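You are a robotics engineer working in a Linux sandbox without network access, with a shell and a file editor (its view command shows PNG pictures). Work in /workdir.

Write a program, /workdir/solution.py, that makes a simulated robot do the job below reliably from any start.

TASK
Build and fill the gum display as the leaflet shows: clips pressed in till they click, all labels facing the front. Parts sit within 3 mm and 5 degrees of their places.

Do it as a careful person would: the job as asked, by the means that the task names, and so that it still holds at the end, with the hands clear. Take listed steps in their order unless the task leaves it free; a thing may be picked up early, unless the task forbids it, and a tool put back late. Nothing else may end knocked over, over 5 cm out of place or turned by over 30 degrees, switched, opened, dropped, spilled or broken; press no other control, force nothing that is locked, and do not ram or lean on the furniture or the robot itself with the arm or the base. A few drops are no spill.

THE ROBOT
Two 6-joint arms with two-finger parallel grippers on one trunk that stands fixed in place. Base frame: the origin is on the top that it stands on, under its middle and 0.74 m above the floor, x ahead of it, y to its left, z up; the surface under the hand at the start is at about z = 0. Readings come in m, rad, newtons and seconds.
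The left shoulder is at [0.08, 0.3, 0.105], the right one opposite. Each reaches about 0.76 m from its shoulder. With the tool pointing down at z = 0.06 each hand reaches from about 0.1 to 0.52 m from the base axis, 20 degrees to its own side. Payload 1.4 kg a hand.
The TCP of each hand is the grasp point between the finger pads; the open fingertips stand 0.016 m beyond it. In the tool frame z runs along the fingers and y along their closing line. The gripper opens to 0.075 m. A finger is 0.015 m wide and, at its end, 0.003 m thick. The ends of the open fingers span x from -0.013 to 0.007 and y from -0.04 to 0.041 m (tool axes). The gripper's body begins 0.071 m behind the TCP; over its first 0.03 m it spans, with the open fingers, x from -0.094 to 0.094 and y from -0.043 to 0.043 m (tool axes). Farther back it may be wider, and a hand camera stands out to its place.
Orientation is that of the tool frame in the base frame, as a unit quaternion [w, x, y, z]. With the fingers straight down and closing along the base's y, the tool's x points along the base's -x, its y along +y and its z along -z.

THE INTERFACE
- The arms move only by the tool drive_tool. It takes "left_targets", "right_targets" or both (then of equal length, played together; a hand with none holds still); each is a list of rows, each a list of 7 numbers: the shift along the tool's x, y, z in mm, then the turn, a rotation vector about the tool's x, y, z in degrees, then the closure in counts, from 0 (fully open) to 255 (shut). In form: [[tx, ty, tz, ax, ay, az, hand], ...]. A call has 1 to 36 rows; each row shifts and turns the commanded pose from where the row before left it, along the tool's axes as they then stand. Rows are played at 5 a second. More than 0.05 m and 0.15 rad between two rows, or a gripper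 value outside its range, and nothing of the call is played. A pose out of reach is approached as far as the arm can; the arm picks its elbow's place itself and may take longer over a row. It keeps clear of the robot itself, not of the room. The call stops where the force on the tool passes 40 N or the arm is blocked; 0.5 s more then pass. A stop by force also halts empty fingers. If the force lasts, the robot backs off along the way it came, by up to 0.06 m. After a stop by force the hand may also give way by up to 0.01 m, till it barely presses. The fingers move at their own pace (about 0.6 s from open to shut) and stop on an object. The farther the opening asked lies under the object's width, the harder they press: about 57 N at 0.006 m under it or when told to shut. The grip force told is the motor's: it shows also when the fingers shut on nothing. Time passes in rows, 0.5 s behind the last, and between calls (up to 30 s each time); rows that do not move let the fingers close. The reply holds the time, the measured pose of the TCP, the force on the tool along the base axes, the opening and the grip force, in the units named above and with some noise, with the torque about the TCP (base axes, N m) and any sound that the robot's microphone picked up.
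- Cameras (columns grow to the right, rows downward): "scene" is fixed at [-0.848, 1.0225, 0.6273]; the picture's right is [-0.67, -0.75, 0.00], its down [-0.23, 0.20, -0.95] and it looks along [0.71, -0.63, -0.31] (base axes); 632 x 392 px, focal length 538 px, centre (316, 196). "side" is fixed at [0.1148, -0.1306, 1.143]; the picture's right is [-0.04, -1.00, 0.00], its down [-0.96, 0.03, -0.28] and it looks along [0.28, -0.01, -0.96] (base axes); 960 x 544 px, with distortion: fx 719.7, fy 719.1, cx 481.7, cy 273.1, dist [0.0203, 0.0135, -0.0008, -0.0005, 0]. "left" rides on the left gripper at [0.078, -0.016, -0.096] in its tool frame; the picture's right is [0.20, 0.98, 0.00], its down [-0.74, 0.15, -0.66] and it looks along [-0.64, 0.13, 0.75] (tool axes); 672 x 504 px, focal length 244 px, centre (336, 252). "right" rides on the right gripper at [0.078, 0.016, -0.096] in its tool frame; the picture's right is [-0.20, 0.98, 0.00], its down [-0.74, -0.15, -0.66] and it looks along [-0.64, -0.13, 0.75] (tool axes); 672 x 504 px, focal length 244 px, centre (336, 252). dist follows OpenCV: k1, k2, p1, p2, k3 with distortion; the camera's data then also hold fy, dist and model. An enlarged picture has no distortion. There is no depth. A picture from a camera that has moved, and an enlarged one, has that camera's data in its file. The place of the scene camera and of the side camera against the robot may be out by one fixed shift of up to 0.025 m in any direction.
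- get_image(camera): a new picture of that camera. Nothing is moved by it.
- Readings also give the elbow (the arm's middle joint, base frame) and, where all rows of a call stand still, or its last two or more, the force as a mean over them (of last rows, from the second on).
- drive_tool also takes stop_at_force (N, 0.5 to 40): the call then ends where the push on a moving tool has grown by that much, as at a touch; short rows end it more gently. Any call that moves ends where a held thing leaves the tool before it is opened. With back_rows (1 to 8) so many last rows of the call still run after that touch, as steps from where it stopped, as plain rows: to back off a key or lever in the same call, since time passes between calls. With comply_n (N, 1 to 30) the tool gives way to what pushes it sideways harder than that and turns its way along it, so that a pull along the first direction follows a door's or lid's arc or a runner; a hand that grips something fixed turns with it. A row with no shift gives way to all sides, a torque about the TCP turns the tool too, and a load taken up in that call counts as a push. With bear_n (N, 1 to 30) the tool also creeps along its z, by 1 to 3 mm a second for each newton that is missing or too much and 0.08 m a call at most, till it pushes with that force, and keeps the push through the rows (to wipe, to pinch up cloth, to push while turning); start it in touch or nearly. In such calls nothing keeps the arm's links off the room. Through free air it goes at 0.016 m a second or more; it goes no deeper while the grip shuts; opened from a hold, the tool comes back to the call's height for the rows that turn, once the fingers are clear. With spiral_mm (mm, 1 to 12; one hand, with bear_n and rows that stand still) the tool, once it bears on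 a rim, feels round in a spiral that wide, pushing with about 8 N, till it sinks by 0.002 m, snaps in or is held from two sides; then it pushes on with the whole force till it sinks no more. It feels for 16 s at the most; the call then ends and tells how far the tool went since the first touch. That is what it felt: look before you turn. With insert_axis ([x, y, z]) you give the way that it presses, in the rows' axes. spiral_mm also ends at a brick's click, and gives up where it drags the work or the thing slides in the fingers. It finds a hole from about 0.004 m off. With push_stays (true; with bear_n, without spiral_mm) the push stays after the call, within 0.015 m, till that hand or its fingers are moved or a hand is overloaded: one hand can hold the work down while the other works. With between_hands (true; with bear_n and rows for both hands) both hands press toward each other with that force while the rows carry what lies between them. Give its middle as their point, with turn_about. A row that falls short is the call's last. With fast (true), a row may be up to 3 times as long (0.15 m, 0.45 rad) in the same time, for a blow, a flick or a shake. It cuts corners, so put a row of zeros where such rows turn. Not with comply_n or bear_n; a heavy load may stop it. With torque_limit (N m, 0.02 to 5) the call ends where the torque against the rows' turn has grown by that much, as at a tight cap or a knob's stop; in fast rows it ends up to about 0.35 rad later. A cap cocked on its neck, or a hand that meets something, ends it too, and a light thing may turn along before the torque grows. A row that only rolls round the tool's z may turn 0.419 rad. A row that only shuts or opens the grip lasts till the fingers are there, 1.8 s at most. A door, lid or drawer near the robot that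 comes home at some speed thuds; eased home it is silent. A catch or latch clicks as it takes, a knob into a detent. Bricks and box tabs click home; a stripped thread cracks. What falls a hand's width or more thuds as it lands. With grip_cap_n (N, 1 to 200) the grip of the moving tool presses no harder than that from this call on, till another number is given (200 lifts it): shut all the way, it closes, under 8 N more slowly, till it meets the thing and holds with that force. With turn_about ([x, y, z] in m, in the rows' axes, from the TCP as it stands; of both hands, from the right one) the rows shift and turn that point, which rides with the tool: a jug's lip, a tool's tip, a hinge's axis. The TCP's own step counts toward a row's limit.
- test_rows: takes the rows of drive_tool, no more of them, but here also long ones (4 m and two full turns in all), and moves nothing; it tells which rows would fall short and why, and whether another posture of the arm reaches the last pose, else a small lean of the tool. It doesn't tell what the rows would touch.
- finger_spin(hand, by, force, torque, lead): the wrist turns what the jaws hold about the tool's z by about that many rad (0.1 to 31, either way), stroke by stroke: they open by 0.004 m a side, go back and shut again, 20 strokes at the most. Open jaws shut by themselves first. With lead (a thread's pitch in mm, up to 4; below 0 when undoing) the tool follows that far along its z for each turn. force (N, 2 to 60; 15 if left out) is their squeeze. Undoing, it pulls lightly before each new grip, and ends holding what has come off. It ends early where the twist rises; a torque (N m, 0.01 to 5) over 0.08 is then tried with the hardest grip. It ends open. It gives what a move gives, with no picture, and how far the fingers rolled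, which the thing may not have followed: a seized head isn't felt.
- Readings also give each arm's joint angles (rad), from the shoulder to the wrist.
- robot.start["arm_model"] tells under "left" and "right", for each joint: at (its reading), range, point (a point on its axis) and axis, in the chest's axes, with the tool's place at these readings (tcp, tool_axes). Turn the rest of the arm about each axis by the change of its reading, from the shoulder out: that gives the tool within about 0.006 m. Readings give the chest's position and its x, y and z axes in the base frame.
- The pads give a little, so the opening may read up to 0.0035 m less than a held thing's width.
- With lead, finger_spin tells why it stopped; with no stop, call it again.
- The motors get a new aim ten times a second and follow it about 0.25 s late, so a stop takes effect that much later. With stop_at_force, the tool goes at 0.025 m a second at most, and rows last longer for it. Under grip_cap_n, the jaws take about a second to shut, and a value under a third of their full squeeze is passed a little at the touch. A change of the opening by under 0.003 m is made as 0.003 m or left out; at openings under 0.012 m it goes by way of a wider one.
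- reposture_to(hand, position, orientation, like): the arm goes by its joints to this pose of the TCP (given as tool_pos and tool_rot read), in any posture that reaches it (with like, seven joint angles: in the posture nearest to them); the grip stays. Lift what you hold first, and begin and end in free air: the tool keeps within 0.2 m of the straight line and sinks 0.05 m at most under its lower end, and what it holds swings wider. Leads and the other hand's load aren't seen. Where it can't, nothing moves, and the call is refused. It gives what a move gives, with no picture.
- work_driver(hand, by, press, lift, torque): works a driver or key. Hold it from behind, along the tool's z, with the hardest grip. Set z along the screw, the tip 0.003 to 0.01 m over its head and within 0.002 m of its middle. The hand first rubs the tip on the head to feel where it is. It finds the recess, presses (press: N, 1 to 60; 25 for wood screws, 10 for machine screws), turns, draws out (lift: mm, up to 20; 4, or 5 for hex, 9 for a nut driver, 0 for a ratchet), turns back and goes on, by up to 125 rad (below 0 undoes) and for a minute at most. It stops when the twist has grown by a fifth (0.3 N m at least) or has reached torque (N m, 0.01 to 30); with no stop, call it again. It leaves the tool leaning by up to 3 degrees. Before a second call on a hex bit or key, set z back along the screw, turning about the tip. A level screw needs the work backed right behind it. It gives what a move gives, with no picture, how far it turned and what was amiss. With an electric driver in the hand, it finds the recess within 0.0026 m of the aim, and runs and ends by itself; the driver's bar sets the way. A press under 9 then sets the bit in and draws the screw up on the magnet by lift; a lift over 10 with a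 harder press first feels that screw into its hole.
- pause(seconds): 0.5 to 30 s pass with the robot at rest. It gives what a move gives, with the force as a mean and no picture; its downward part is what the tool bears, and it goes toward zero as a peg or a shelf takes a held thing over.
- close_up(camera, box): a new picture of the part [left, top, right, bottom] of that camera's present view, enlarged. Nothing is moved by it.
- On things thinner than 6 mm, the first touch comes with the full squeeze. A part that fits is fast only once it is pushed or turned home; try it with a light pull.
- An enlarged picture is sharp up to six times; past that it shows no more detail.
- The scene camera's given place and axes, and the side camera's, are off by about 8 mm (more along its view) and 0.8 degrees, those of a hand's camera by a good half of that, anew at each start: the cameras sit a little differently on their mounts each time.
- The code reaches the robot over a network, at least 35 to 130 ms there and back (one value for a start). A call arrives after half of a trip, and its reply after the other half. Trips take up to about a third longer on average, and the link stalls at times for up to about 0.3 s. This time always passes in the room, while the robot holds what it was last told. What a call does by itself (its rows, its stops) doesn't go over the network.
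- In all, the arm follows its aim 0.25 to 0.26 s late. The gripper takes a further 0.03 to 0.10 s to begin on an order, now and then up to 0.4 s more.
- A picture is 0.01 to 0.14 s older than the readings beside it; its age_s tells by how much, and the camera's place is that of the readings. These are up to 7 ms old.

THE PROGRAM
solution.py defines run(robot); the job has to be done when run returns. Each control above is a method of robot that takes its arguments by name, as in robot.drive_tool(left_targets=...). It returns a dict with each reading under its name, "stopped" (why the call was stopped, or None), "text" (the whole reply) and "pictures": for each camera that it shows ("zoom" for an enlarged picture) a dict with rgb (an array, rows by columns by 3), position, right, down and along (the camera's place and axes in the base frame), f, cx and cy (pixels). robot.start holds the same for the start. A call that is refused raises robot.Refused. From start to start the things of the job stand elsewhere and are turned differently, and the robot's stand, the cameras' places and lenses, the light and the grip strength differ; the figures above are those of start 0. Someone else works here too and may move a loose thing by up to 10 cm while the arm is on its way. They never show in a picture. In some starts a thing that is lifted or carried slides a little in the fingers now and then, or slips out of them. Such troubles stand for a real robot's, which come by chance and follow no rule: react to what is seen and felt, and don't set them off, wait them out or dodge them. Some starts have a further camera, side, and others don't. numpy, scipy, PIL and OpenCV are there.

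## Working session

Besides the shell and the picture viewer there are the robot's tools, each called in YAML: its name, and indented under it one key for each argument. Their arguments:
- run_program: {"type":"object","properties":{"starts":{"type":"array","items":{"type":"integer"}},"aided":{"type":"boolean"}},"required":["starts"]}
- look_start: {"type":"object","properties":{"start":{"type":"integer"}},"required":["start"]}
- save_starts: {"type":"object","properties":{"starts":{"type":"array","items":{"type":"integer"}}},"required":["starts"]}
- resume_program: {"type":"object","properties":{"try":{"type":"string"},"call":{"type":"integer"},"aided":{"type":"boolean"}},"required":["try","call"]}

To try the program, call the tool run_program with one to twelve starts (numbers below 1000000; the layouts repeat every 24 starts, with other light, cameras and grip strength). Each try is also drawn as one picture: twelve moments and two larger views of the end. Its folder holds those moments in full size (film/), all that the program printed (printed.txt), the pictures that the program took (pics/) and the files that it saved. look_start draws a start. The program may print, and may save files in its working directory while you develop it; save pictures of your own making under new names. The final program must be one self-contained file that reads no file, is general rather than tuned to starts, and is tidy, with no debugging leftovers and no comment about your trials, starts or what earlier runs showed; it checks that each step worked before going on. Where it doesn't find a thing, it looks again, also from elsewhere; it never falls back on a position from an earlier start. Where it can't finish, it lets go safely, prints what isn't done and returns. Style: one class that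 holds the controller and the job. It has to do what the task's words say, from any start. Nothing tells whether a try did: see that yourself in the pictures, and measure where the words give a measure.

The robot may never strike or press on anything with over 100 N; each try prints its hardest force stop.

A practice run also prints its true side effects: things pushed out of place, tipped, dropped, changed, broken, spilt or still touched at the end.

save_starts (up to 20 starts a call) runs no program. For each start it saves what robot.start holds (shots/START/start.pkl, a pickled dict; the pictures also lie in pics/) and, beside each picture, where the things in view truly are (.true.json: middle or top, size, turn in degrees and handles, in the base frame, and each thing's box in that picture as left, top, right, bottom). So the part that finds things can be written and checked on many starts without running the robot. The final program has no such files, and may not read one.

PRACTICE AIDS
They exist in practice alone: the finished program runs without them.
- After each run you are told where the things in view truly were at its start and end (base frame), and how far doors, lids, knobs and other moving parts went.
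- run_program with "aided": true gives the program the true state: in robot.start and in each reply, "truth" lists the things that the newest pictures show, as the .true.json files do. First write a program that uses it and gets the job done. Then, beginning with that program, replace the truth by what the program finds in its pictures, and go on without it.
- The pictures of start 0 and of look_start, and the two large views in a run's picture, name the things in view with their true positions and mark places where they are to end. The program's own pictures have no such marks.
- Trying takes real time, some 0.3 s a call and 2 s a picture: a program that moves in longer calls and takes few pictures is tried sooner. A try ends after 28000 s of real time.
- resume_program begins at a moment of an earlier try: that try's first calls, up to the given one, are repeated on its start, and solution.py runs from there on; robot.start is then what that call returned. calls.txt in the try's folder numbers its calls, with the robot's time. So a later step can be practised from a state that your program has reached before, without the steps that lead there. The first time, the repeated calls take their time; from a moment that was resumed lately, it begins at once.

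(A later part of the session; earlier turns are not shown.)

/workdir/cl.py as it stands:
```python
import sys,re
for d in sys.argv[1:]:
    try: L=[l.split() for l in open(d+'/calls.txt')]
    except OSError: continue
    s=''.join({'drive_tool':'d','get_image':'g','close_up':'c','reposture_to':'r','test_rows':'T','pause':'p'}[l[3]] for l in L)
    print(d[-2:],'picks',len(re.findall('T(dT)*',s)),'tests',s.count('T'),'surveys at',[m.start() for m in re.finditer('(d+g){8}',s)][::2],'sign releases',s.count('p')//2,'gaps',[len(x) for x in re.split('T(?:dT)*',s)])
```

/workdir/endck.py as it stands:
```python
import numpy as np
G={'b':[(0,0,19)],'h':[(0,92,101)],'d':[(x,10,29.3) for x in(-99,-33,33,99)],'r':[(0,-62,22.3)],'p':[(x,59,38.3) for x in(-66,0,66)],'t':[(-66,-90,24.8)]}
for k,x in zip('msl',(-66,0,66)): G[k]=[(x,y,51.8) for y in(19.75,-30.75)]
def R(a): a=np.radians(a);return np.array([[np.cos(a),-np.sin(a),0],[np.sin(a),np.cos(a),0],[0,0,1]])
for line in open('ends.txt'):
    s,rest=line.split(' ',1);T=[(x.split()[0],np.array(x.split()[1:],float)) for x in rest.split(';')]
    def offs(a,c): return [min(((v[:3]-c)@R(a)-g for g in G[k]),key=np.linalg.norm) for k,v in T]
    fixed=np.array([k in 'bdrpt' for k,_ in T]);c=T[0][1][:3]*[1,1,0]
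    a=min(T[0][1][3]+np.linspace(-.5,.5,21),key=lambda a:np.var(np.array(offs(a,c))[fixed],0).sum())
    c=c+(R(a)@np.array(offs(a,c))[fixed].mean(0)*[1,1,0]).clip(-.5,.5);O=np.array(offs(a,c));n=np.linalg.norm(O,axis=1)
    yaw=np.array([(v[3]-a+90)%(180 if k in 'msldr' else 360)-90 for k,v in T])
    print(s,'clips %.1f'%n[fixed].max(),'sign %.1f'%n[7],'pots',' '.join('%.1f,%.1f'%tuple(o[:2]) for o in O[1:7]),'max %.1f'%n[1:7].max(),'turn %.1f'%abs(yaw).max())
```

run_program:
  starts: [84,85,86,87,88,89,90,91,92,93,94,95]

```text
start 84: the program ran to its end; ended at 1314 s after 1018 calls; force stops 0; side effects: none; picture: runs/036_start84/film.png
truly, at the start (base frame, m): display base middle [0.272, -0.192, 0.019], turned -1.0 degrees; mint gum pot middle [0.099, -0.438, 0.038], turned 48.0 degrees; mint gum pot middle [0.272, -0.365, 0.038], turned -42.0 degrees; strawberry gum pot middle [0.463, -0.513, 0.038], turned 20.0 degrees; strawberry gum pot middle [0.313, -0.458, 0.038], turned 10.0 degrees; lemon gum pot middle [0.474, -0.29, 0.038], turned 142.0 degrees; lemon gum pot middle [0.476, -0.407, 0.038], turned -109.0 degrees; header sign middle [0.335, -0.622, 0.089], turned -180.0 degrees; lane divider middle [0.191, -0.02, 0.005], turned 102.0 degrees; lane divider middle [0.158, 0.103, 0.005], turned 5.0 degrees; lane divider middle [0.262, 0.248, 0.005], turned 166.0 degrees; lane divider middle [0.434, 0.277, 0.005], turned -170.0 degrees; front rail middle [0.449, 0.133, 0.005], turned -7.0 degrees; pusher middle [0.334, 0.007, 0.012], turned 79.0 degrees; mint price ticket middle [0.211, -0.713, 0.004], turned -10.0 degrees; pusher middle [0.507, -0.155, 0.012], turned 95.0 degrees
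truly, at the end (base frame, m): display base middle [0.272, -0.192, 0.019], turned -1.0 degrees; mint gum pot middle [0.205, -0.221, 0.052], turned -2.0 degrees; mint gum pot middle [0.205, -0.171, 0.052], turned -1.0 degrees; strawberry gum pot middle [0.272, -0.223, 0.052], turned -2.0 degrees; strawberry gum pot middle [0.272, -0.173, 0.052], turned 179.0 degrees; lemon gum pot middle [0.338, -0.174, 0.052], turned 179.0 degrees; lemon gum pot middle [0.337, -0.225, 0.052], turned 178.0 degrees; header sign middle [0.273, -0.1, 0.101], turned -1.0 degrees; lane divider middle [0.305, -0.183, 0.029], turned 179.0 degrees; lane divider middle [0.371, -0.185, 0.029], turned 179.0 degrees; lane divider middle [0.173, -0.18, 0.029], turned 179.0 degrees; lane divider middle [0.239, -0.181, 0.029], turned 179.0 degrees; front rail middle [0.27, -0.254, 0.022], turned -1.0 degrees; pusher middle [0.207, -0.132, 0.038], turned -1.0 degrees; mint price ticket middle [0.204, -0.281, 0.025], turned -1.0 degrees; pusher middle [0.339, -0.135, 0.038], turned -2.0 degrees
The display is built and filled.

start 85: the program ran to its end; ended at 1671 s after 1225 calls; force stops 0; side effects: none; picture: runs/036_start85/film.png
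truly, at the start (base frame, m): display base middle [0.378, -0.059, 0.019], turned -97.0 degrees; mint gum pot middle [0.081, -0.432, 0.038], turned 52.0 degrees; mint gum pot middle [0.366, -0.236, 0.038], turned -174.0 degrees; strawberry gum pot middle [0.143, -0.131, 0.038], turned 89.0 degrees; strawberry gum pot middle [0.288, -0.357, 0.038], turned 22.0 degrees; lemon gum pot middle [0.216, -0.074, 0.038], turned 93.0 degrees; lemon gum pot middle [0.271, -0.266, 0.038], turned 36.0 degrees; header sign middle [0.247, -0.464, 0.089], turned 170.0 degrees; lane divider middle [0.13, 0.033, 0.005], turned 124.0 degrees; lane divider middle [0.172, 0.209, 0.005], turned 55.0 degrees; lane divider middle [0.229, 0.354, 0.005], turned 1.0 degrees; lane divider middle [0.369, 0.263, 0.005], turned 46.0 degrees; front rail middle [0.431, 0.407, 0.005], turned 16.0 degrees; pusher middle [0.365, 0.114, 0.012], turned -93.0 degrees; mint price ticket middle [0.385, -0.347, 0.004], turned 130.0 degrees; pusher middle [0.459, 0.082, 0.012], turned 7.0 degrees
truly, at the end (base frame, m): display base middle [0.378, -0.059, 0.019], turned -97.0 degrees; mint gum pot middle [0.356, 0.011, 0.052], turned 83.0 degrees; mint gum pot middle [0.406, 0.004, 0.052], turned -97.0 degrees; strawberry gum pot middle [0.348, -0.055, 0.052], turned 83.0 degrees; strawberry gum pot middle [0.399, -0.061, 0.052], turned 83.0 degrees; lemon gum pot middle [0.391, -0.126, 0.052], turned 83.0 degrees; lemon gum pot middle [0.341, -0.121, 0.052], turned 83.0 degrees; header sign middle [0.47, -0.07, 0.101], turned -97.0 degrees; lane divider middle [0.4, 0.038, 0.029], turned -97.0 degrees; lane divider middle [0.384, -0.093, 0.029], turned 83.0 degrees; lane divider middle [0.392, -0.027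, 0.029], turned 83.0 degrees; lane divider middle [0.377, -0.158, 0.029], turned 83.0 degrees; front rail middle [0.317, -0.051, 0.022], turned 83.0 degrees; pusher middle [0.445, 0.0, 0.038], turned -97.0 degrees; mint price ticket middle [0.297, 0.018, 0.025], turned -97.0 degrees; pusher middle [0.437, -0.066, 0.038], turned -97.0 degrees
The pusher needs another go: the pusher is not where it should be.
The strawberry ticket needs another go: the right arm was stopped: row 4 (row 4: the arm would meet the robot's body; short by 0.007 m and 0.017 rad).
The strawberry ticket needs another go: the strawberry ticket is not where it should be.
The strawberry ticket needs another go: the right arm was stopped: row 5 (row 5: the arm would meet the robot's body; short by 0.022 m and 0.052 rad).
The display is built and filled.

start 86: the program ran to its end; ended at 1709 s after 1331 calls; force stops 0; side effects: none; picture: runs/036_start86/film.png
truly, at the start (base frame, m): display base middle [0.371, -0.141, 0.019], turned -91.0 degrees; mint gum pot middle [0.495, -0.613, 0.038], turned 98.0 degrees; mint gum pot middle [0.152, -0.56, 0.038], turned -175.0 degrees; strawberry gum pot middle [0.385, -0.309, 0.038], turned -157.0 degrees; strawberry gum pot middle [0.156, -0.23, 0.038], turned -49.0 degrees; lemon gum pot middle [0.191, -0.396, 0.038], turned 11.0 degrees; lemon gum pot middle [0.504, -0.521, 0.038], turned 97.0 degrees; header sign middle [0.329, -0.561, 0.089], turned 179.0 degrees; lane divider middle [0.367, 0.119, 0.005], turned 79.0 degrees; lane divider middle [0.164, 0.246, 0.005], turned 171.0 degrees; lane divider middle [0.559, 0.037, 0.005], turned 14.0 degrees; lane divider middle [0.134, -0.008, 0.005], turned 116.0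 degrees; front rail middle [0.41, 0.204, 0.005], turned -170.0 degrees; pusher middle [0.102, -0.131, 0.012], turned 65.0 degrees; mint price ticket middle [0.39, -0.428, 0.004], turned -180.0 degrees; pusher middle [0.409, 0.299, 0.012], turned -21.0 degrees
truly, at the end (base frame, m): display base middle [0.371, -0.141, 0.019], turned -91.0 degrees; mint gum pot middle [0.342, -0.075, 0.052], turned 89.0 degrees; mint gum pot middle [0.394, -0.076, 0.052], turned -92.0 degrees; strawberry gum pot middle [0.39, -0.141, 0.052], turned -92.0 degrees; strawberry gum pot middle [0.34, -0.14, 0.052], turned 89.0 degrees; lemon gum pot middle [0.389, -0.208, 0.052], turned 89.0 degrees; lemon gum pot middle [0.339, -0.206, 0.052], turned 89.0 degrees; header sign middle [0.463, -0.144, 0.101], turned -91.0 degrees; lane divider middle [0.382, -0.109, 0.029], turned 89.0 degrees; lane divider middle [0.38, -0.175, 0.029], turned 89.0 degrees; lane divider middle [0.379, -0.241, 0.029], turned 89.0 degrees; lane divider middle [0.383, -0.043, 0.029], turned 89.0 degrees; front rail middle [0.309, -0.14, 0.022], turned 88.0 degrees; pusher middle [0.428, -0.209, 0.038], turned -91.0 degrees; mint price ticket middle [0.283, -0.073, 0.025], turned -91.0 degrees; pusher middle [0.43, -0.143, 0.038], turned -92.0 degrees
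The display is built and filled.

start 87: the program ran to its end; ended at 1590 s after 1217 calls; force stops 0; side effects: none; picture: runs/036_start87/film.png
truly, at the start (base frame, m): display base middle [0.414, -0.185, 0.019], turned -88.0 degrees; mint gum pot middle [0.449, -0.446, 0.038], turned 27.0 degrees; mint gum pot middle [0.358, -0.445, 0.038], turned 173.0 degrees; strawberry gum pot middle [0.526, -0.518, 0.038], turned -71.0 degrees; strawberry gum pot middle [0.252, -0.341, 0.038], turned -115.0 degrees; lemon gum pot middle [0.374, -0.69, 0.038], turned -103.0 degrees; lemon gum pot middle [0.176, -0.403, 0.038], turned -4.0 degrees; header sign middle [0.422, -0.591, 0.089], turned -173.0 degrees; lane divider middle [0.152, -0.256, 0.005], turned -164.0 degrees; lane divider middle [0.187, -0.079, 0.005], turned 69.0 degrees; lane divider middle [0.27, 0.079, 0.005], turned 60.0 degrees; lane divider middle [0.287, 0.264, 0.005], turned 169.0 degrees; front rail middle [0.43, 0.229, 0.005], turned 123.0 degrees; pusher middle [0.468, 0.033, 0.012], turned 162.0 degrees; mint price ticket middle [0.34, -0.528, 0.004], turned -23.0 degrees; pusher middle [0.395, 0.068, 0.012], turned 5.0 degrees
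truly, at the end (base frame, m): display base middle [0.414, -0.185, 0.019], turned -88.0 degrees; mint gum pot middle [0.432, -0.118, 0.052], turned 92.0 degrees; mint gum pot middle [0.381, -0.12, 0.052], turned -89.0 degrees; strawberry gum pot middle [0.384, -0.187, 0.052], turned 92.0 degrees; strawberry gum pot middle [0.433, -0.185, 0.052], turned -88.0 degrees; lemon gum pot middle [0.386, -0.252, 0.052], turned -89.0 degrees; lemon gum pot middle [0.436, -0.251, 0.052], turned 92.0 degrees; header sign middle [0.506, -0.182, 0.101], turned -88.0 degrees; lane divider middle [0.427, -0.284, 0.029], turned -88.0 degrees; lane divider middle [0.425, -0.218, 0.029], turned 92.0 degrees; lane divider middle [0.423, -0.152, 0.029], turned 92.0 degrees; lane divider middle [0.421, -0.086, 0.029], turned 92.0 degrees; front rail middle [0.352, -0.187, 0.022], turned 92.0 degrees; pusher middle [0.475, -0.249, 0.038], turned -89.0 degrees; mint price ticket middle [0.322, -0.122, 0.025], turned -88.0 degrees; pusher middle [0.471, -0.117, 0.038], turned -89.0 degrees
The display is built and filled.

start 88: the program ran to its end; ended at 1597 s after 1175 calls; force stops 0; side effects: none; picture: runs/036_start88/film.png
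truly, at the start (base frame, m): display base middle [0.387, -0.084, 0.019], turned -98.0 degrees; mint gum pot middle [0.347, -0.299, 0.038], turned -98.0 degrees; mint gum pot middle [0.342, -0.413, 0.038], turned 179.0 degrees; strawberry gum pot middle [0.202, -0.546, 0.038], turned -175.0 degrees; strawberry gum pot middle [0.499, -0.333, 0.038], turned -169.0 degrees; lemon gum pot middle [0.069, -0.156, 0.038], turned 150.0 degrees; lemon gum pot middle [0.484, -0.583, 0.038], turned 143.0 degrees; header sign middle [0.348, -0.499, 0.089], turned -180.0 degrees; lane divider middle [0.136, 0.03, 0.005], turned -129.0 degrees; lane divider middle [0.381, 0.128, 0.005], turned 75.0 degrees; lane divider middle [0.137, -0.093, 0.005], turned 83.0 degrees; lane divider middle [0.136, 0.184, 0.005], turned 123.0 degrees; front rail middle [0.333, 0.309, 0.005], turned 179.0 degrees; pusher middle [0.437, 0.22, 0.012], turned 131.0 degrees; mint price ticket middle [0.185, -0.193, 0.004], turned -179.0 degrees; pusher middle [0.16, 0.348, 0.012], turned -75.0 degrees
truly, at the end (base frame, m): display base middle [0.387, -0.084, 0.019], turned -98.0 degrees; mint gum pot middle [0.416, -0.02, 0.052], turned -98.0 degrees; mint gum pot middle [0.366, -0.014, 0.052], turned -98.0 degrees; strawberry gum pot middle [0.357, -0.079, 0.052], turned -98.0 degrees; strawberry gum pot middle [0.406, -0.085, 0.052], turned -98.0 degrees; lemon gum pot middle [0.397, -0.152, 0.052], turned 83.0 degrees; lemon gum pot middle [0.347, -0.144, 0.052], turned 83.0 degrees; header sign middle [0.477, -0.097, 0.101], turned -98.0 degrees; lane divider middle [0.41, 0.013, 0.029], turned -98.0 degrees; lane divider middle [0.401, -0.052, 0.029], turned 82.0 degrees; lane divider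 middle [0.383, -0.183, 0.029], turned 82.0 degrees; lane divider middle [0.392, -0.118, 0.029], turned 82.0 degrees; front rail middle [0.325, -0.075, 0.022], turned 82.0 degrees; pusher middle [0.445, -0.092, 0.038], turned -98.0 degrees; mint price ticket middle [0.306, -0.006, 0.025], turned -98.0 degrees; pusher middle [0.436, -0.157, 0.038], turned -98.0 degrees
The divider needs another go: the left arm was stopped: stopped in row 1 (left hand): the held thing left the tool; the commanded pose is now the measured one.
The strawberry pot needs another go: the strawberry pot is not where it should be.
The strawberry pot needs another go: the right arm was stopped: stopped in row 1 (right hand): the held thing left the tool; the commanded pose is now the measured one.
The display is built and filled.

start 89: the program ran to its end; ended at 1649 s after 1289 calls; force stops 0; side effects: none; picture: runs/036_start89/film.png
truly, at the start (base frame, m): display base middle [0.274, -0.103, 0.019], turned 19.0 degrees; mint gum pot middle [0.424, -0.428, 0.038], turned -86.0 degrees; mint gum pot middle [0.526, -0.119, 0.038], turned -152.0 degrees; strawberry gum pot middle [0.458, -0.27, 0.038], turned -13.0 degrees; strawberry gum pot middle [0.497, -0.387, 0.038], turned -16.0 degrees; lemon gum pot middle [0.242, -0.386, 0.038], turned -169.0 degrees; lemon gum pot middle [0.566, -0.323, 0.038], turned 132.0 degrees; header sign middle [0.479, -0.491, 0.089], turned -168.0 degrees; lane divider middle [0.299, 0.074, 0.02], turned -78.0 degrees; lane divider middle [0.434, 0.121, 0.005], turned -116.0 degrees; lane divider middle [0.28, 0.162, 0.005], turned 148.0 degrees; lane divider middle [0.177, 0.116, 0.005], turned -6.0 degrees; front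 rail middle [0.328, 0.388, 0.005], turned -13.0 degrees; pusher middle [0.511, -0.03, 0.012], turned -45.0 degrees; mint price ticket middle [0.327, -0.289, 0.004], turned 49.0 degrees; pusher middle [0.382, 0.297, 0.012], turned 68.0 degrees
truly, at the end (base frame, m): display base middle [0.274, -0.103, 0.019], turned 19.0 degrees; mint gum pot middle [0.222, -0.153, 0.052], turned -162.0 degrees; mint gum pot middle [0.206, -0.105, 0.052], turned -161.0 degrees; strawberry gum pot middle [0.268, -0.085, 0.052], turned 19.0 degrees; strawberry gum pot middle [0.284, -0.132, 0.052], turned -162.0 degrees; lemon gum pot middle [0.331, -0.064, 0.052], turned 19.0 degrees; lemon gum pot middle [0.346, -0.112, 0.052], turned -161.0 degrees; header sign middle [0.245, -0.016, 0.101], turned 19.0 degrees; lane divider middle [0.177, -0.125, 0.029], turned 19.0 degrees; lane divider middle [0.302, -0.083, 0.029], turned -161.0 degrees; lane divider middle [0.24, -0.104, 0.029], turned -161.0 degrees; lane divider middle [0.365, -0.062, 0.029], turned -161.0 degrees; front rail middle [0.294, -0.162, 0.022], turned 18.0 degrees; pusher middle [0.318, -0.026, 0.038], turned 18.0 degrees; mint price ticket middle [0.24, -0.21, 0.025], turned 18.0 degrees; pusher middle [0.193, -0.068, 0.038], turned 19.0 degrees
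The display is built and filled.

start 90: the program ran to its end; ended at 1626 s after 1255 calls; force stops 0; side effects: none; picture: runs/036_start90/film.png
truly, at the start (base frame, m): display base middle [0.404, -0.188, 0.019], turned -90.0 degrees; mint gum pot middle [0.398, -0.527, 0.038], turned 88.0 degrees; mint gum pot middle [0.192, -0.391, 0.038], turned 47.0 degrees; strawberry gum pot middle [0.432, -0.384, 0.038], turned -158.0 degrees; strawberry gum pot middle [0.658, -0.446, 0.038], turned 80.0 degrees; lemon gum pot middle [0.529, -0.441, 0.038], turned 147.0 degrees; lemon gum pot middle [0.346, -0.44, 0.038], turned 33.0 degrees; header sign middle [0.453, -0.609, 0.089], turned -173.0 degrees; lane divider middle [0.474, 0.163, 0.005], turned 8.0 degrees; lane divider middle [0.147, 0.172, 0.005], turned -106.0 degrees; lane divider middle [0.194, 0.009, 0.005], turned -161.0 degrees; lane divider middle [0.375, 0.065, 0.005], turned 102.0 degrees; front rail middle [0.36, 0.288, 0.005], turned -87.0 degrees; pusher middle [0.259, 0.131, 0.012], turned -172.0 degrees; mint price ticket middle [0.165, -0.484, 0.004], turned -70.0 degrees; pusher middle [0.27, 0.036, 0.012], turned 148.0 degrees
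truly, at the end (base frame, m): display base middle [0.404, -0.188, 0.019], turned -90.0 degrees; mint gum pot middle [0.423, -0.122, 0.052], turned 90.0 degrees; mint gum pot middle [0.373, -0.123, 0.052], turned -88.0 degrees; strawberry gum pot middle [0.424, -0.187, 0.052], turned -90.0 degrees; strawberry gum pot middle [0.373, -0.188, 0.052], turned 91.0 degrees; lemon gum pot middle [0.373, -0.254, 0.052], turned 91.0 degrees; lemon gum pot middle [0.425, -0.254, 0.052], turned 90.0 degrees; header sign middle [0.496, -0.188, 0.101], turned -89.0 degrees; lane divider middle [0.414, -0.221, 0.029], turned 90.0 degrees; lane divider middle [0.413, -0.155, 0.029], turned 90.0 degrees; lane divider middle [0.413, -0.089, 0.029], turned 90.0 degrees; lane divider middle [0.414, -0.287, 0.029], turned 90.0 degrees; front rail middle [0.342, -0.189, 0.022], turned 91.0 degrees; pusher middle [0.462, -0.122, 0.038], turned -90.0 degrees; mint price ticket middle [0.313, -0.123, 0.025], turned -90.0 degrees; pusher middle [0.463, -0.188, 0.038], turned -90.0 degrees
The display is built and filled.

start 91: the program ran to its end; ended at 1676 s after 1313 calls; force stops 0; side effects: none; picture: runs/036_start91/film.png
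truly, at the start (base frame, m): display base middle [0.361, -0.145, 0.019], turned -83.0 degrees; mint gum pot middle [0.353, -0.416, 0.038], turned -150.0 degrees; mint gum pot middle [0.097, -0.457, 0.038], turned 88.0 degrees; strawberry gum pot middle [0.132, -0.177, 0.038], turned 79.0 degrees; strawberry gum pot middle [0.455, -0.333, 0.038], turned -28.0 degrees; lemon gum pot middle [0.215, -0.489, 0.038], turned 54.0 degrees; lemon gum pot middle [0.214, -0.35, 0.038], turned 7.0 degrees; header sign middle [0.377, -0.536, 0.089], turned -171.0 degrees; lane divider middle [0.263, 0.076, 0.005], turned -52.0 degrees; lane divider middle [0.205, -0.145, 0.005], turned -165.0 degrees; lane divider middle [0.117, 0.089, 0.005], turned 35.0 degrees; lane divider middle [0.27, 0.322, 0.005], turned -93.0 degrees; front rail middle [0.372, 0.23, 0.005], turned 0.0 degrees; pusher middle [0.411, 0.035, 0.012], turned -38.0 degrees; mint price ticket middle [0.368, -0.33, 0.004], turned 5.0 degrees; pusher middle [0.159, 0.207, 0.012], turned 105.0 degrees
truly, at the end (base frame, m): display base middle [0.361, -0.145, 0.019], turned -83.0 degrees; mint gum pot middle [0.371, -0.078, 0.052], turned -83.0 degrees; mint gum pot middle [0.323, -0.083, 0.052], turned -83.0 degrees; strawberry gum pot middle [0.332, -0.149, 0.052], turned 97.0 degrees; strawberry gum pot middle [0.382, -0.143, 0.052], turned -83.0 degrees; lemon gum pot middle [0.388, -0.208, 0.052], turned 97.0 degrees; lemon gum pot middle [0.339, -0.214, 0.052], turned -83.0 degrees; header sign middle [0.452, -0.134, 0.101], turned -83.0 degrees; lane divider middle [0.383, -0.242, 0.029], turned 97.0 degrees; lane divider middle [0.367, -0.111, 0.029], turned 97.0 degrees; lane divider middle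 [0.375, -0.177, 0.029], turned 97.0 degrees; lane divider middle [0.359, -0.046, 0.029], turned 97.0 degrees; front rail middle [0.299, -0.153, 0.022], turned 97.0 degrees; pusher middle [0.411, -0.073, 0.038], turned -83.0 degrees; mint price ticket middle [0.264, -0.091, 0.025], turned -83.0 degrees; pusher middle [0.428, -0.204, 0.038], turned -83.0 degrees
The display is built and filled.

start 92: the program ran to its end; ended at 1597 s after 1230 calls; force stops 0; side effects: none; picture: runs/036_start92/film.png
truly, at the start (base frame, m): display base middle [0.356, -0.214, 0.019], turned -81.0 degrees; mint gum pot middle [0.438, -0.405, 0.038], turned 124.0 degrees; mint gum pot middle [0.476, -0.488, 0.038], turned 3.0 degrees; strawberry gum pot middle [0.313, -0.524, 0.038], turned 175.0 degrees; strawberry gum pot middle [0.228, -0.515, 0.038], turned -113.0 degrees; lemon gum pot middle [0.29, -0.414, 0.038], turned -75.0 degrees; lemon gum pot middle [0.524, -0.693, 0.038], turned 137.0 degrees; header sign middle [0.412, -0.622, 0.089], turned -169.0 degrees; lane divider middle [0.401, -0.005, 0.005], turned -103.0 degrees; lane divider middle [0.169, -0.227, 0.005], turned 43.0 degrees; lane divider middle [0.087, -0.098, 0.005], turned 116.0 degrees; lane divider middle [0.282, 0.018, 0.006], turned -176.0 degrees; front rail middle [0.363, 0.234, 0.005], turned 26.0 degrees; pusher middle [0.238, 0.084, 0.012], turned 29.0 degrees; mint price ticket middle [0.154, -0.357, 0.004], turned -171.0 degrees; pusher middle [0.121, 0.103, 0.012], turned -54.0 degrees
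truly, at the end (base frame, m): display base middle [0.356, -0.214, 0.019], turned -81.0 degrees; mint gum pot middle [0.364, -0.147, 0.052], turned 100.0 degrees; mint gum pot middle [0.316, -0.154, 0.052], turned 99.0 degrees; strawberry gum pot middle [0.326, -0.22, 0.052], turned -81.0 degrees; strawberry gum pot middle [0.375, -0.211, 0.052], turned -80.0 degrees; lemon gum pot middle [0.387, -0.276, 0.052], turned -80.0 degrees; lemon gum pot middle [0.338, -0.285, 0.052], turned 99.0 degrees; header sign middle [0.447, -0.2, 0.101], turned -81.0 degrees; lane divider middle [0.371, -0.245, 0.029], turned 99.0 degrees; lane divider middle [0.382, -0.311, 0.029], turned 99.0 degrees; lane divider middle [0.36, -0.18, 0.029], turned 99.0 degrees; lane divider middle [0.35, -0.115, 0.029], turned 99.0 degrees; front rail middle [0.295, -0.225, 0.022], turned -81.0 degrees; pusher middle [0.403, -0.14, 0.038], turned -80.0 degrees; mint price ticket middle [0.256, -0.164, 0.025], turned -80.0 degrees; pusher middle [0.414, -0.205, 0.038], turned -81.0 degrees
The display is built and filled.

start 93: the program ran to its end; ended at 1739 s after 1276 calls; force stops 0; side effects: none; picture: runs/036_start93/film.png
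truly, at the start (base frame, m): display base middle [0.433, -0.206, 0.019], turned -75.0 degrees; mint gum pot middle [0.281, -0.302, 0.038], turned 136.0 degrees; mint gum pot middle [0.305, -0.393, 0.038], turned -107.0 degrees; strawberry gum pot middle [0.423, -0.516, 0.038], turned -97.0 degrees; strawberry gum pot middle [0.209, -0.54, 0.038], turned 5.0 degrees; lemon gum pot middle [0.48, -0.377, 0.038], turned 61.0 degrees; lemon gum pot middle [0.578, -0.71, 0.038], turned -137.0 degrees; header sign middle [0.494, -0.625, 0.089], turned -165.0 degrees; lane divider middle [0.198, -0.167, 0.005], turned 0.0 degrees; lane divider middle [0.186, -0.048, 0.02], turned -107.0 degrees; lane divider middle [0.559, 0.142, 0.005], turned -161.0 degrees; lane divider middle [0.319, 0.013, 0.005], turned -73.0 degrees; front rail middle [0.305, 0.268, 0.005], turned -56.0 degrees; pusher middle [0.466, 0.025, 0.012], turned -141.0 degrees; mint price ticket middle [0.465, -0.718, 0.004], turned -95.0 degrees; pusher middle [0.095, 0.049, 0.012], turned 65.0 degrees
truly, at the end (base frame, m): display base middle [0.433, -0.206, 0.019], turned -75.0 degrees; mint gum pot middle [0.387, -0.149, 0.052], turned 104.0 degrees; mint gum pot middle [0.436, -0.138, 0.052], turned -76.0 degrees; strawberry gum pot middle [0.403, -0.213, 0.052], turned -76.0 degrees; strawberry gum pot middle [0.453, -0.201, 0.052], turned 104.0 degrees; lemon gum pot middle [0.47, -0.265, 0.052], turned 105.0 degrees; lemon gum pot middle [0.421, -0.278, 0.052], turned -75.0 degrees; header sign middle [0.522, -0.182, 0.101], turned -75.0 degrees; lane divider middle [0.452, -0.235, 0.029], turned 105.0 degrees; lane divider middle [0.418, -0.107, 0.029], turned -75.0 degrees; lane divider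 middle [0.468, -0.299, 0.029], turned 105.0 degrees; lane divider middle [0.435, -0.171, 0.029], turned 105.0 degrees; front rail middle [0.373, -0.222, 0.022], turned 105.0 degrees; pusher middle [0.474, -0.127, 0.038], turned -76.0 degrees; mint price ticket middle [0.33, -0.165, 0.025], turned -75.0 degrees; pusher middle [0.507, -0.254, 0.038], turned -75.0 degrees
The divider needs another go: the left arm was stopped: stopped in row 4 (left hand): the held thing left the tool; the commanded pose is now the measured one.
The display is built and filled.

start 94: the program ran to its end; ended at 1551 s after 1241 calls; force stops 0; side effects: none; picture: runs/036_start94/film.png
truly, at the start (base frame, m): display base middle [0.419, -0.208, 0.019], turned -84.0 degrees; mint gum pot middle [0.527, -0.477, 0.038], turned -11.0 degrees; mint gum pot middle [0.477, -0.381, 0.038], turned -75.0 degrees; strawberry gum pot middle [0.353, -0.557, 0.038], turned -156.0 degrees; strawberry gum pot middle [0.351, -0.471, 0.038], turned 177.0 degrees; lemon gum pot middle [0.483, -0.716, 0.038], turned 176.0 degrees; lemon gum pot middle [0.3, -0.385, 0.038], turned 97.0 degrees; header sign middle [0.432, -0.629, 0.089], turned -174.0 degrees; lane divider middle [0.226, -0.174, 0.005], turned -139.0 degrees; lane divider middle [0.289, -0.037, 0.005], turned 64.0 degrees; lane divider middle [0.506, 0.132, 0.005], turned -174.0 degrees; lane divider middle [0.413, 0.047, 0.005], turned 41.0 degrees; front rail middle [0.316, 0.201, 0.005], turned -174.0 degrees; pusher middle [0.269, 0.14, 0.012], turned 104.0 degrees; mint price ticket middle [0.233, -0.577, 0.004], turned 14.0 degrees; pusher middle [0.417, -0.058, 0.012], turned 63.0 degrees
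truly, at the end (base frame, m): display base middle [0.419, -0.208, 0.019], turned -84.0 degrees; mint gum pot middle [0.382, -0.146, 0.052], turned 96.0 degrees; mint gum pot middle [0.432, -0.14, 0.052], turned -84.0 degrees; strawberry gum pot middle [0.388, -0.211, 0.052], turned -84.0 degrees; strawberry gum pot middle [0.439, -0.206, 0.052], turned -84.0 degrees; lemon gum pot middle [0.396, -0.277, 0.052], turned -85.0 degrees; lemon gum pot middle [0.445, -0.271, 0.052], turned 96.0 degrees; header sign middle [0.51, -0.199, 0.101], turned -84.0 degrees; lane divider middle [0.425, -0.175, 0.029], turned 96.0 degrees; lane divider middle [0.432, -0.24, 0.029], turned 96.0 degrees; lane divider middle [0.418, -0.109, 0.029], turned 96.0 degrees; lane divider middle [0.439, -0.306, 0.029], turned 96.0 degrees; front rail middle [0.357, -0.215, 0.022], turned 96.0 degrees; pusher middle [0.47, -0.136, 0.038], turned -85.0 degrees; mint price ticket middle [0.322, -0.153, 0.025], turned -84.0 degrees; pusher middle [0.478, -0.202, 0.038], turned -84.0 degrees
The display is built and filled.

start 95: the program ran to its end; ended at 1736 s after 1323 calls; force stops 0; side effects: none; picture: runs/036_start95/film.png
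truly, at the start (base frame, m): display base middle [0.421, -0.222, 0.019], turned -84.0 degrees; mint gum pot middle [0.341, -0.423, 0.038], turned 51.0 degrees; mint gum pot middle [0.42, -0.491, 0.038], turned 5.0 degrees; strawberry gum pot middle [0.61, -0.733, 0.038], turned -45.0 degrees; strawberry gum pot middle [0.302, -0.544, 0.038], turned -135.0 degrees; lemon gum pot middle [0.252, -0.356, 0.038], turned -66.0 degrees; lemon gum pot middle [0.274, -0.64, 0.038], turned 113.0 degrees; header sign middle [0.436, -0.643, 0.089], turned -174.0 degrees; lane divider middle [0.259, -0.039, 0.005], turned -39.0 degrees; lane divider middle [0.228, -0.222, 0.005], turned -108.0 degrees; lane divider middle [0.506, 0.117, 0.005], turned 177.0 degrees; lane divider middle [0.381, 0.018, 0.005], turned 12.0 degrees; front rail middle [0.264, 0.207, 0.005], turned -170.0 degrees; pusher middle [0.464, -0.041, 0.012], turned -34.0 degrees; mint price ticket middle [0.522, -0.512, 0.004], turned 29.0 degrees; pusher middle [0.307, 0.081, 0.012], turned 172.0 degrees
truly, at the end (base frame, m): display base middle [0.421, -0.222, 0.019], turned -84.0 degrees; mint gum pot middle [0.434, -0.155, 0.052], turned 96.0 degrees; mint gum pot middle [0.383, -0.161, 0.052], turned 96.0 degrees; strawberry gum pot middle [0.391, -0.225, 0.052], turned -84.0 degrees; strawberry gum pot middle [0.441, -0.22, 0.052], turned -84.0 degrees; lemon gum pot middle [0.449, -0.286, 0.052], turned -84.0 degrees; lemon gum pot middle [0.398, -0.291, 0.052], turned 96.0 degrees; header sign middle [0.512, -0.212, 0.101], turned -84.0 degrees; lane divider middle [0.435, -0.254, 0.029], turned 96.0 degrees; lane divider middle [0.442, -0.32, 0.029], turned 97.0 degrees; lane divider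 middle [0.42, -0.123, 0.029], turned 96.0 degrees; lane divider middle [0.427, -0.188, 0.029], turned 96.0 degrees; front rail middle [0.359, -0.229, 0.022], turned 96.0 degrees; pusher middle [0.48, -0.216, 0.038], turned -84.0 degrees; mint price ticket middle [0.324, -0.167, 0.025], turned -83.0 degrees; pusher middle [0.472, -0.15, 0.038], turned -84.0 degrees
The pusher needs another go: the pusher is not where it should be.
The rail needs another go: the left arm was stopped: stopped in row 3 (left hand): the held thing left the tool; the commanded pose is now the measured one.
The display is built and filled.
```

```bash
cd /workdir && cp ends.txt old/ends_033.txt && cat > ends.txt <<'E'
84 b 272 -192 19 -1;m 205 -221 52 -2;m 205 -171 52 -1;s 272 -223 52 -2;s 272 -173 52 179;l 338 -174 52 179;l 337 -225 52 178;h 273 -100 101 -1;d 305 -183 29 179;d 371 -185 29 179;d 173 -180 29 179;d 239 -181 29 179;r 270 -254 22 -1;p 207 -132 38 -1;t 204 -281 25 -1;p 339 -135 38 -2
85 b 378 -59 19 -97;m 356 11 52 83;m 406 4 52 -97;s 348 -55 52 83;s 399 -61 52 83;l 391 -126 52 83;l 341 -121 52 83;h 470 -70 101 -97;d 400 38 29 -97;d 384 -93 29 83;d 392 -27 29 83;d 377 -158 29 83;r 317 -51 22 83;p 445 0 38 -97;t 297 18 25 -97;p 437 -66 38 -97
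86 b 371 -141 19 -91;m 342 -75 52 89;m 394 -76 52 -92;s 390 -141 52 -92;s 340 -140 52 89;l 389 -208 52 89;l 339 -206 52 89;h 463 -144 101 -91;d 382 -109 29 89;d 380 -175 29 89;d 379 -241 29 89;d 383 -43 29 89;r 309 -140 22 88;p 428 -209 38 -91;t 283 -73 25 -91;p 430 -143 38 -92
87 b 414 -185 19 -88;m 432 -118 52 92;m 381 -120 52 -89;s 384 -187 52 92;s 433 -185 52 -88;l 386 -252 52 -89;l 436 -251 52 92;h 506 -182 101 -88;d 427 -284 29 -88;d 425 -218 29 92;d 423 -152 29 92;d 421 -86 29 92;r 352 -187 22 92;p 475 -249 38 -89;t 322 -122 25 -88;p 471 -117 38 -89
88 b 387 -84 19 -98;m 416 -20 52 -98;m 366 -14 52 -98;s 357 -79 52 -98;s 406 -85 52 -98;l 397 -152 52 83;l 347 -144 52 83;h 477 -97 101 -98;d 410 13 29 -98;d 401 -52 29 82;d 383 -183 29 82;d 392 -118 29 82;r 325 -75 22 82;p 445 -92 38 -98;t 306 -6 25 -98;p 436 -157 38 -98
89 b 274 -103 19 19;m 222 -153 52 -162;m 206 -105 52 -161;s 268 -85 52 19;s 284 -132 52 -162;l 331 -64 52 19;l 346 -112 52 -161;h 245 -16 101 19;d 177 -125 29 19;d 302 -83 29 -161;d 240 -104 29 -161;d 365 -62 29 -161;r 294 -162 22 18;p 318 -26 38 18;t 240 -210 25 18;p 193 -68 38 19
90 b 404 -188 19 -90;m 423 -122 52 90;m 373 -123 52 -88;s 424 -187 52 -90;s 373 -188 52 91;l 373 -254 52 91;l 425 -254 52 90;h 496 -188 101 -89;d 414 -221 29 90;d 413 -155 29 90;d 413 -89 29 90;d 414 -287 29 90;r 342 -189 22 91;p 462 -122 38 -90;t 313 -123 25 -90;p 463 -188 38 -90
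91 b 361 -145 19 -83;m 371 -78 52 -83;m 323 -83 52 -83;s 332 -149 52 97;s 382 -143 52 -83;l 388 -208 52 97;l 339 -214 52 -83;h 452 -134 101 -83;d 383 -242 29 97;d 367 -111 29 97;d 375 -177 29 97;d 359 -46 29 97;r 299 -153 22 97;p 411 -73 38 -83;t 264 -91 25 -83;p 428 -204 38 -83
92 b 356 -214 19 -81;m 364 -147 52 100;m 316 -154 52 99;s 326 -220 52 -81;s 375 -211 52 -80;l 387 -276 52 -80;l 338 -285 52 99;h 447 -200 101 -81;d 371 -245 29 99;d 382 -311 29 99;d 360 -180 29 99;d 350 -115 29 99;r 295 -225 22 -81;p 403 -140 38 -80;t 256 -164 25 -80;p 414 -205 38 -81
93 b 433 -206 19 -75;m 387 -149 52 104;m 436 -138 52 -76;s 403 -213 52 -76;s 453 -201 52 104;l 470 -265 52 105;l 421 -278 52 -75;h 522 -182 101 -75;d 452 -235 29 105;d 418 -107 29 -75;d 468 -299 29 105;d 435 -171 29 105;r 373 -222 22 105;p 474 -127 38 -76;t 330 -165 25 -75;p 507 -254 38 -75
94 b 419 -208 19 -84;m 382 -146 52 96;m 432 -140 52 -84;s 388 -211 52 -84;s 439 -206 52 -84;l 396 -277 52 -85;l 445 -271 52 96;h 510 -199 101 -84;d 425 -175 29 96;d 432 -240 29 96;d 418 -109 29 96;d 439 -306 29 96;r 357 -215 22 96;p 470 -136 38 -85;t 322 -153 25 -84;p 478 -202 38 -84
95 b 421 -222 19 -84;m 434 -155 52 96;m 383 -161 52 96;s 391 -225 52 -84;s 441 -220 52 -84;l 449 -286 52 -84;l 398 -291 52 96;h 512 -212 101 -84;d 435 -254 29 96;d 442 -320 29 97;d 420 -123 29 96;d 427 -188 29 96;r 359 -229 22 96;p 480 -216 38 -84;t 324 -167 25 -83;p 472 -150 38 -84
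E
python endck.py; python cl.py runs/036_*; python endpic.py runs/036_*
```

```text
84 clips 0.6 sign 1.0 pots -0.1,0.5 -1.2,-0.0 1.0,0.0 -0.2,-0.5 -0.2,0.1 -0.0,-0.4 max 1.3 turn 0.7
85 clips 0.7 sign 0.4 pots -0.5,0.2 0.4,0.2 -0.0,0.2 -0.2,1.0 -0.7,0.9 0.3,1.2 max 1.2 turn 0.1
86 clips 0.7 sign 0.2 pots 0.3,0.1 -0.1,1.6 -1.0,-0.8 -0.7,-0.3 0.0,-0.1 -0.7,0.4 max 1.6 turn 0.6
87 clips 0.4 sign 0.2 pots -0.5,0.3 -0.1,-0.2 0.9,0.7 0.5,-0.8 -0.0,0.7 0.5,0.2 max 1.2 turn 0.8
88 clips 0.5 sign 1.0 pots -1.1,0.7 -0.2,0.9 -0.6,0.8 -1.4,-0.3 0.2,-0.1 -0.8,-0.2 max 1.4 turn 0.9
89 clips 0.7 sign 0.2 pots 0.7,0.0 0.8,0.1 -0.1,-0.7 0.1,0.2 0.3,-0.8 -0.7,-0.6 max 0.9 turn 0.6
90 clips 0.6 sign 0.6 pots -0.1,0.1 0.5,0.6 -1.1,0.6 -0.5,0.1 -0.5,-0.4 -0.1,1.1 max 1.2 turn 1.5
91 clips 0.7 sign 0.4 pots 0.4,-1.6 -0.5,0.6 0.1,1.5 0.2,1.4 -0.5,-0.6 -0.6,0.5 max 1.7 turn 0.0
92 clips 0.6 sign 0.7 pots 0.8,-0.7 -0.2,1.3 0.6,0.4 -0.3,-0.3 -0.2,0.9 0.7,1.6 max 1.8 turn 0.6
93 clips 0.8 sign 0.5 pots -0.7,0.3 1.2,-0.0 -0.7,-0.5 0.4,0.4 0.6,0.5 0.7,0.3 max 1.2 turn 0.8
94 clips 0.7 sign 0.6 pots -0.1,1.1 -0.6,0.9 -0.8,-0.1 -0.2,0.7 -0.3,0.7 -0.9,-0.4 max 1.1 turn 1.2
95 clips 0.6 sign 0.4 pots 0.6,0.7 0.8,-0.1 -0.7,0.7 -0.1,0.4 0.4,0.9 -0.3,0.2 max 1.0 turn 0.6
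84 picks 22 tests 22 surveys at [6] sign releases 1 gaps [70, 46, 46, 53, 45, 45, 44, 36, 31, 45, 22, 73, 36, 27, 20, 44, 30, 28, 26, 26, 38, 71, 94]
85 picks 23 tests 23 surveys at [6] sign releases 1 gaps [68, 65, 61, 69, 65, 47, 50, 15, 50, 54, 85, 10, 12, 10, 49, 23, 67, 52, 45, 38, 28, 68, 68, 103]
86 picks 22 tests 22 surveys at [6] sign releases 1 gaps [70, 51, 56, 45, 49, 52, 63, 63, 81, 64, 58, 19, 48, 62, 87, 48, 30, 85, 44, 45, 51, 54, 84]
87 picks 23 tests 23 surveys at [6] sign releases 1 gaps [70, 49, 68, 53, 53, 67, 68, 53, 57, 20, 62, 22, 45, 37, 35, 43, 26, 27, 47, 25, 17, 67, 94, 89]
88 picks 21 tests 21 surveys at [6, 186, 792] sign releases 1 gaps [68, 46, 53, 56, 64, 49, 49, 49, 48, 55, 48, 65, 62, 39, 10, 54, 76, 27, 35, 72, 64, 65]
89 picks 22 tests 22 surveys at [6] sign releases 1 gaps [68, 48, 119, 49, 51, 45, 53, 21, 80, 98, 36, 46, 40, 59, 19, 47, 47, 28, 44, 57, 48, 69, 95]
90 picks 20 tests 20 surveys at [6] sign releases 1 gaps [70, 50, 49, 61, 52, 96, 53, 51, 59, 77, 49, 48, 27, 58, 41, 51, 98, 31, 79, 50, 85]
91 picks 19 tests 19 surveys at [6] sign releases 1 gaps [70, 56, 63, 93, 82, 83, 63, 48, 87, 81, 19, 68, 93, 49, 71, 36, 43, 30, 69, 90]
92 picks 22 tests 22 surveys at [6] sign releases 2 gaps [70, 50, 49, 79, 89, 65, 45, 48, 67, 56, 34, 82, 21, 52, 44, 32, 28, 46, 29, 21, 61, 71, 69]
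93 picks 24 tests 24 surveys at [6, 120] sign releases 1 gaps [68, 33, 57, 47, 62, 50, 46, 46, 45, 69, 23, 60, 19, 72, 42, 28, 30, 58, 77, 35, 59, 41, 23, 78, 84]
94 picks 23 tests 24 surveys at [6] sign releases 1 gaps [70, 46, 45, 47, 59, 47, 50, 64, 73, 37, 30, 38, 28, 23, 47, 29, 128, 81, 26, 46, 42, 21, 49, 90]
95 picks 28 tests 28 surveys at [6, 511] sign releases 1 gaps [70, 48, 46, 64, 56, 14, 44, 35, 35, 20, 51, 57, 69, 40, 32, 38, 28, 19, 61, 42, 54, 49, 29, 20, 37, 71, 32, 43, 91]
```

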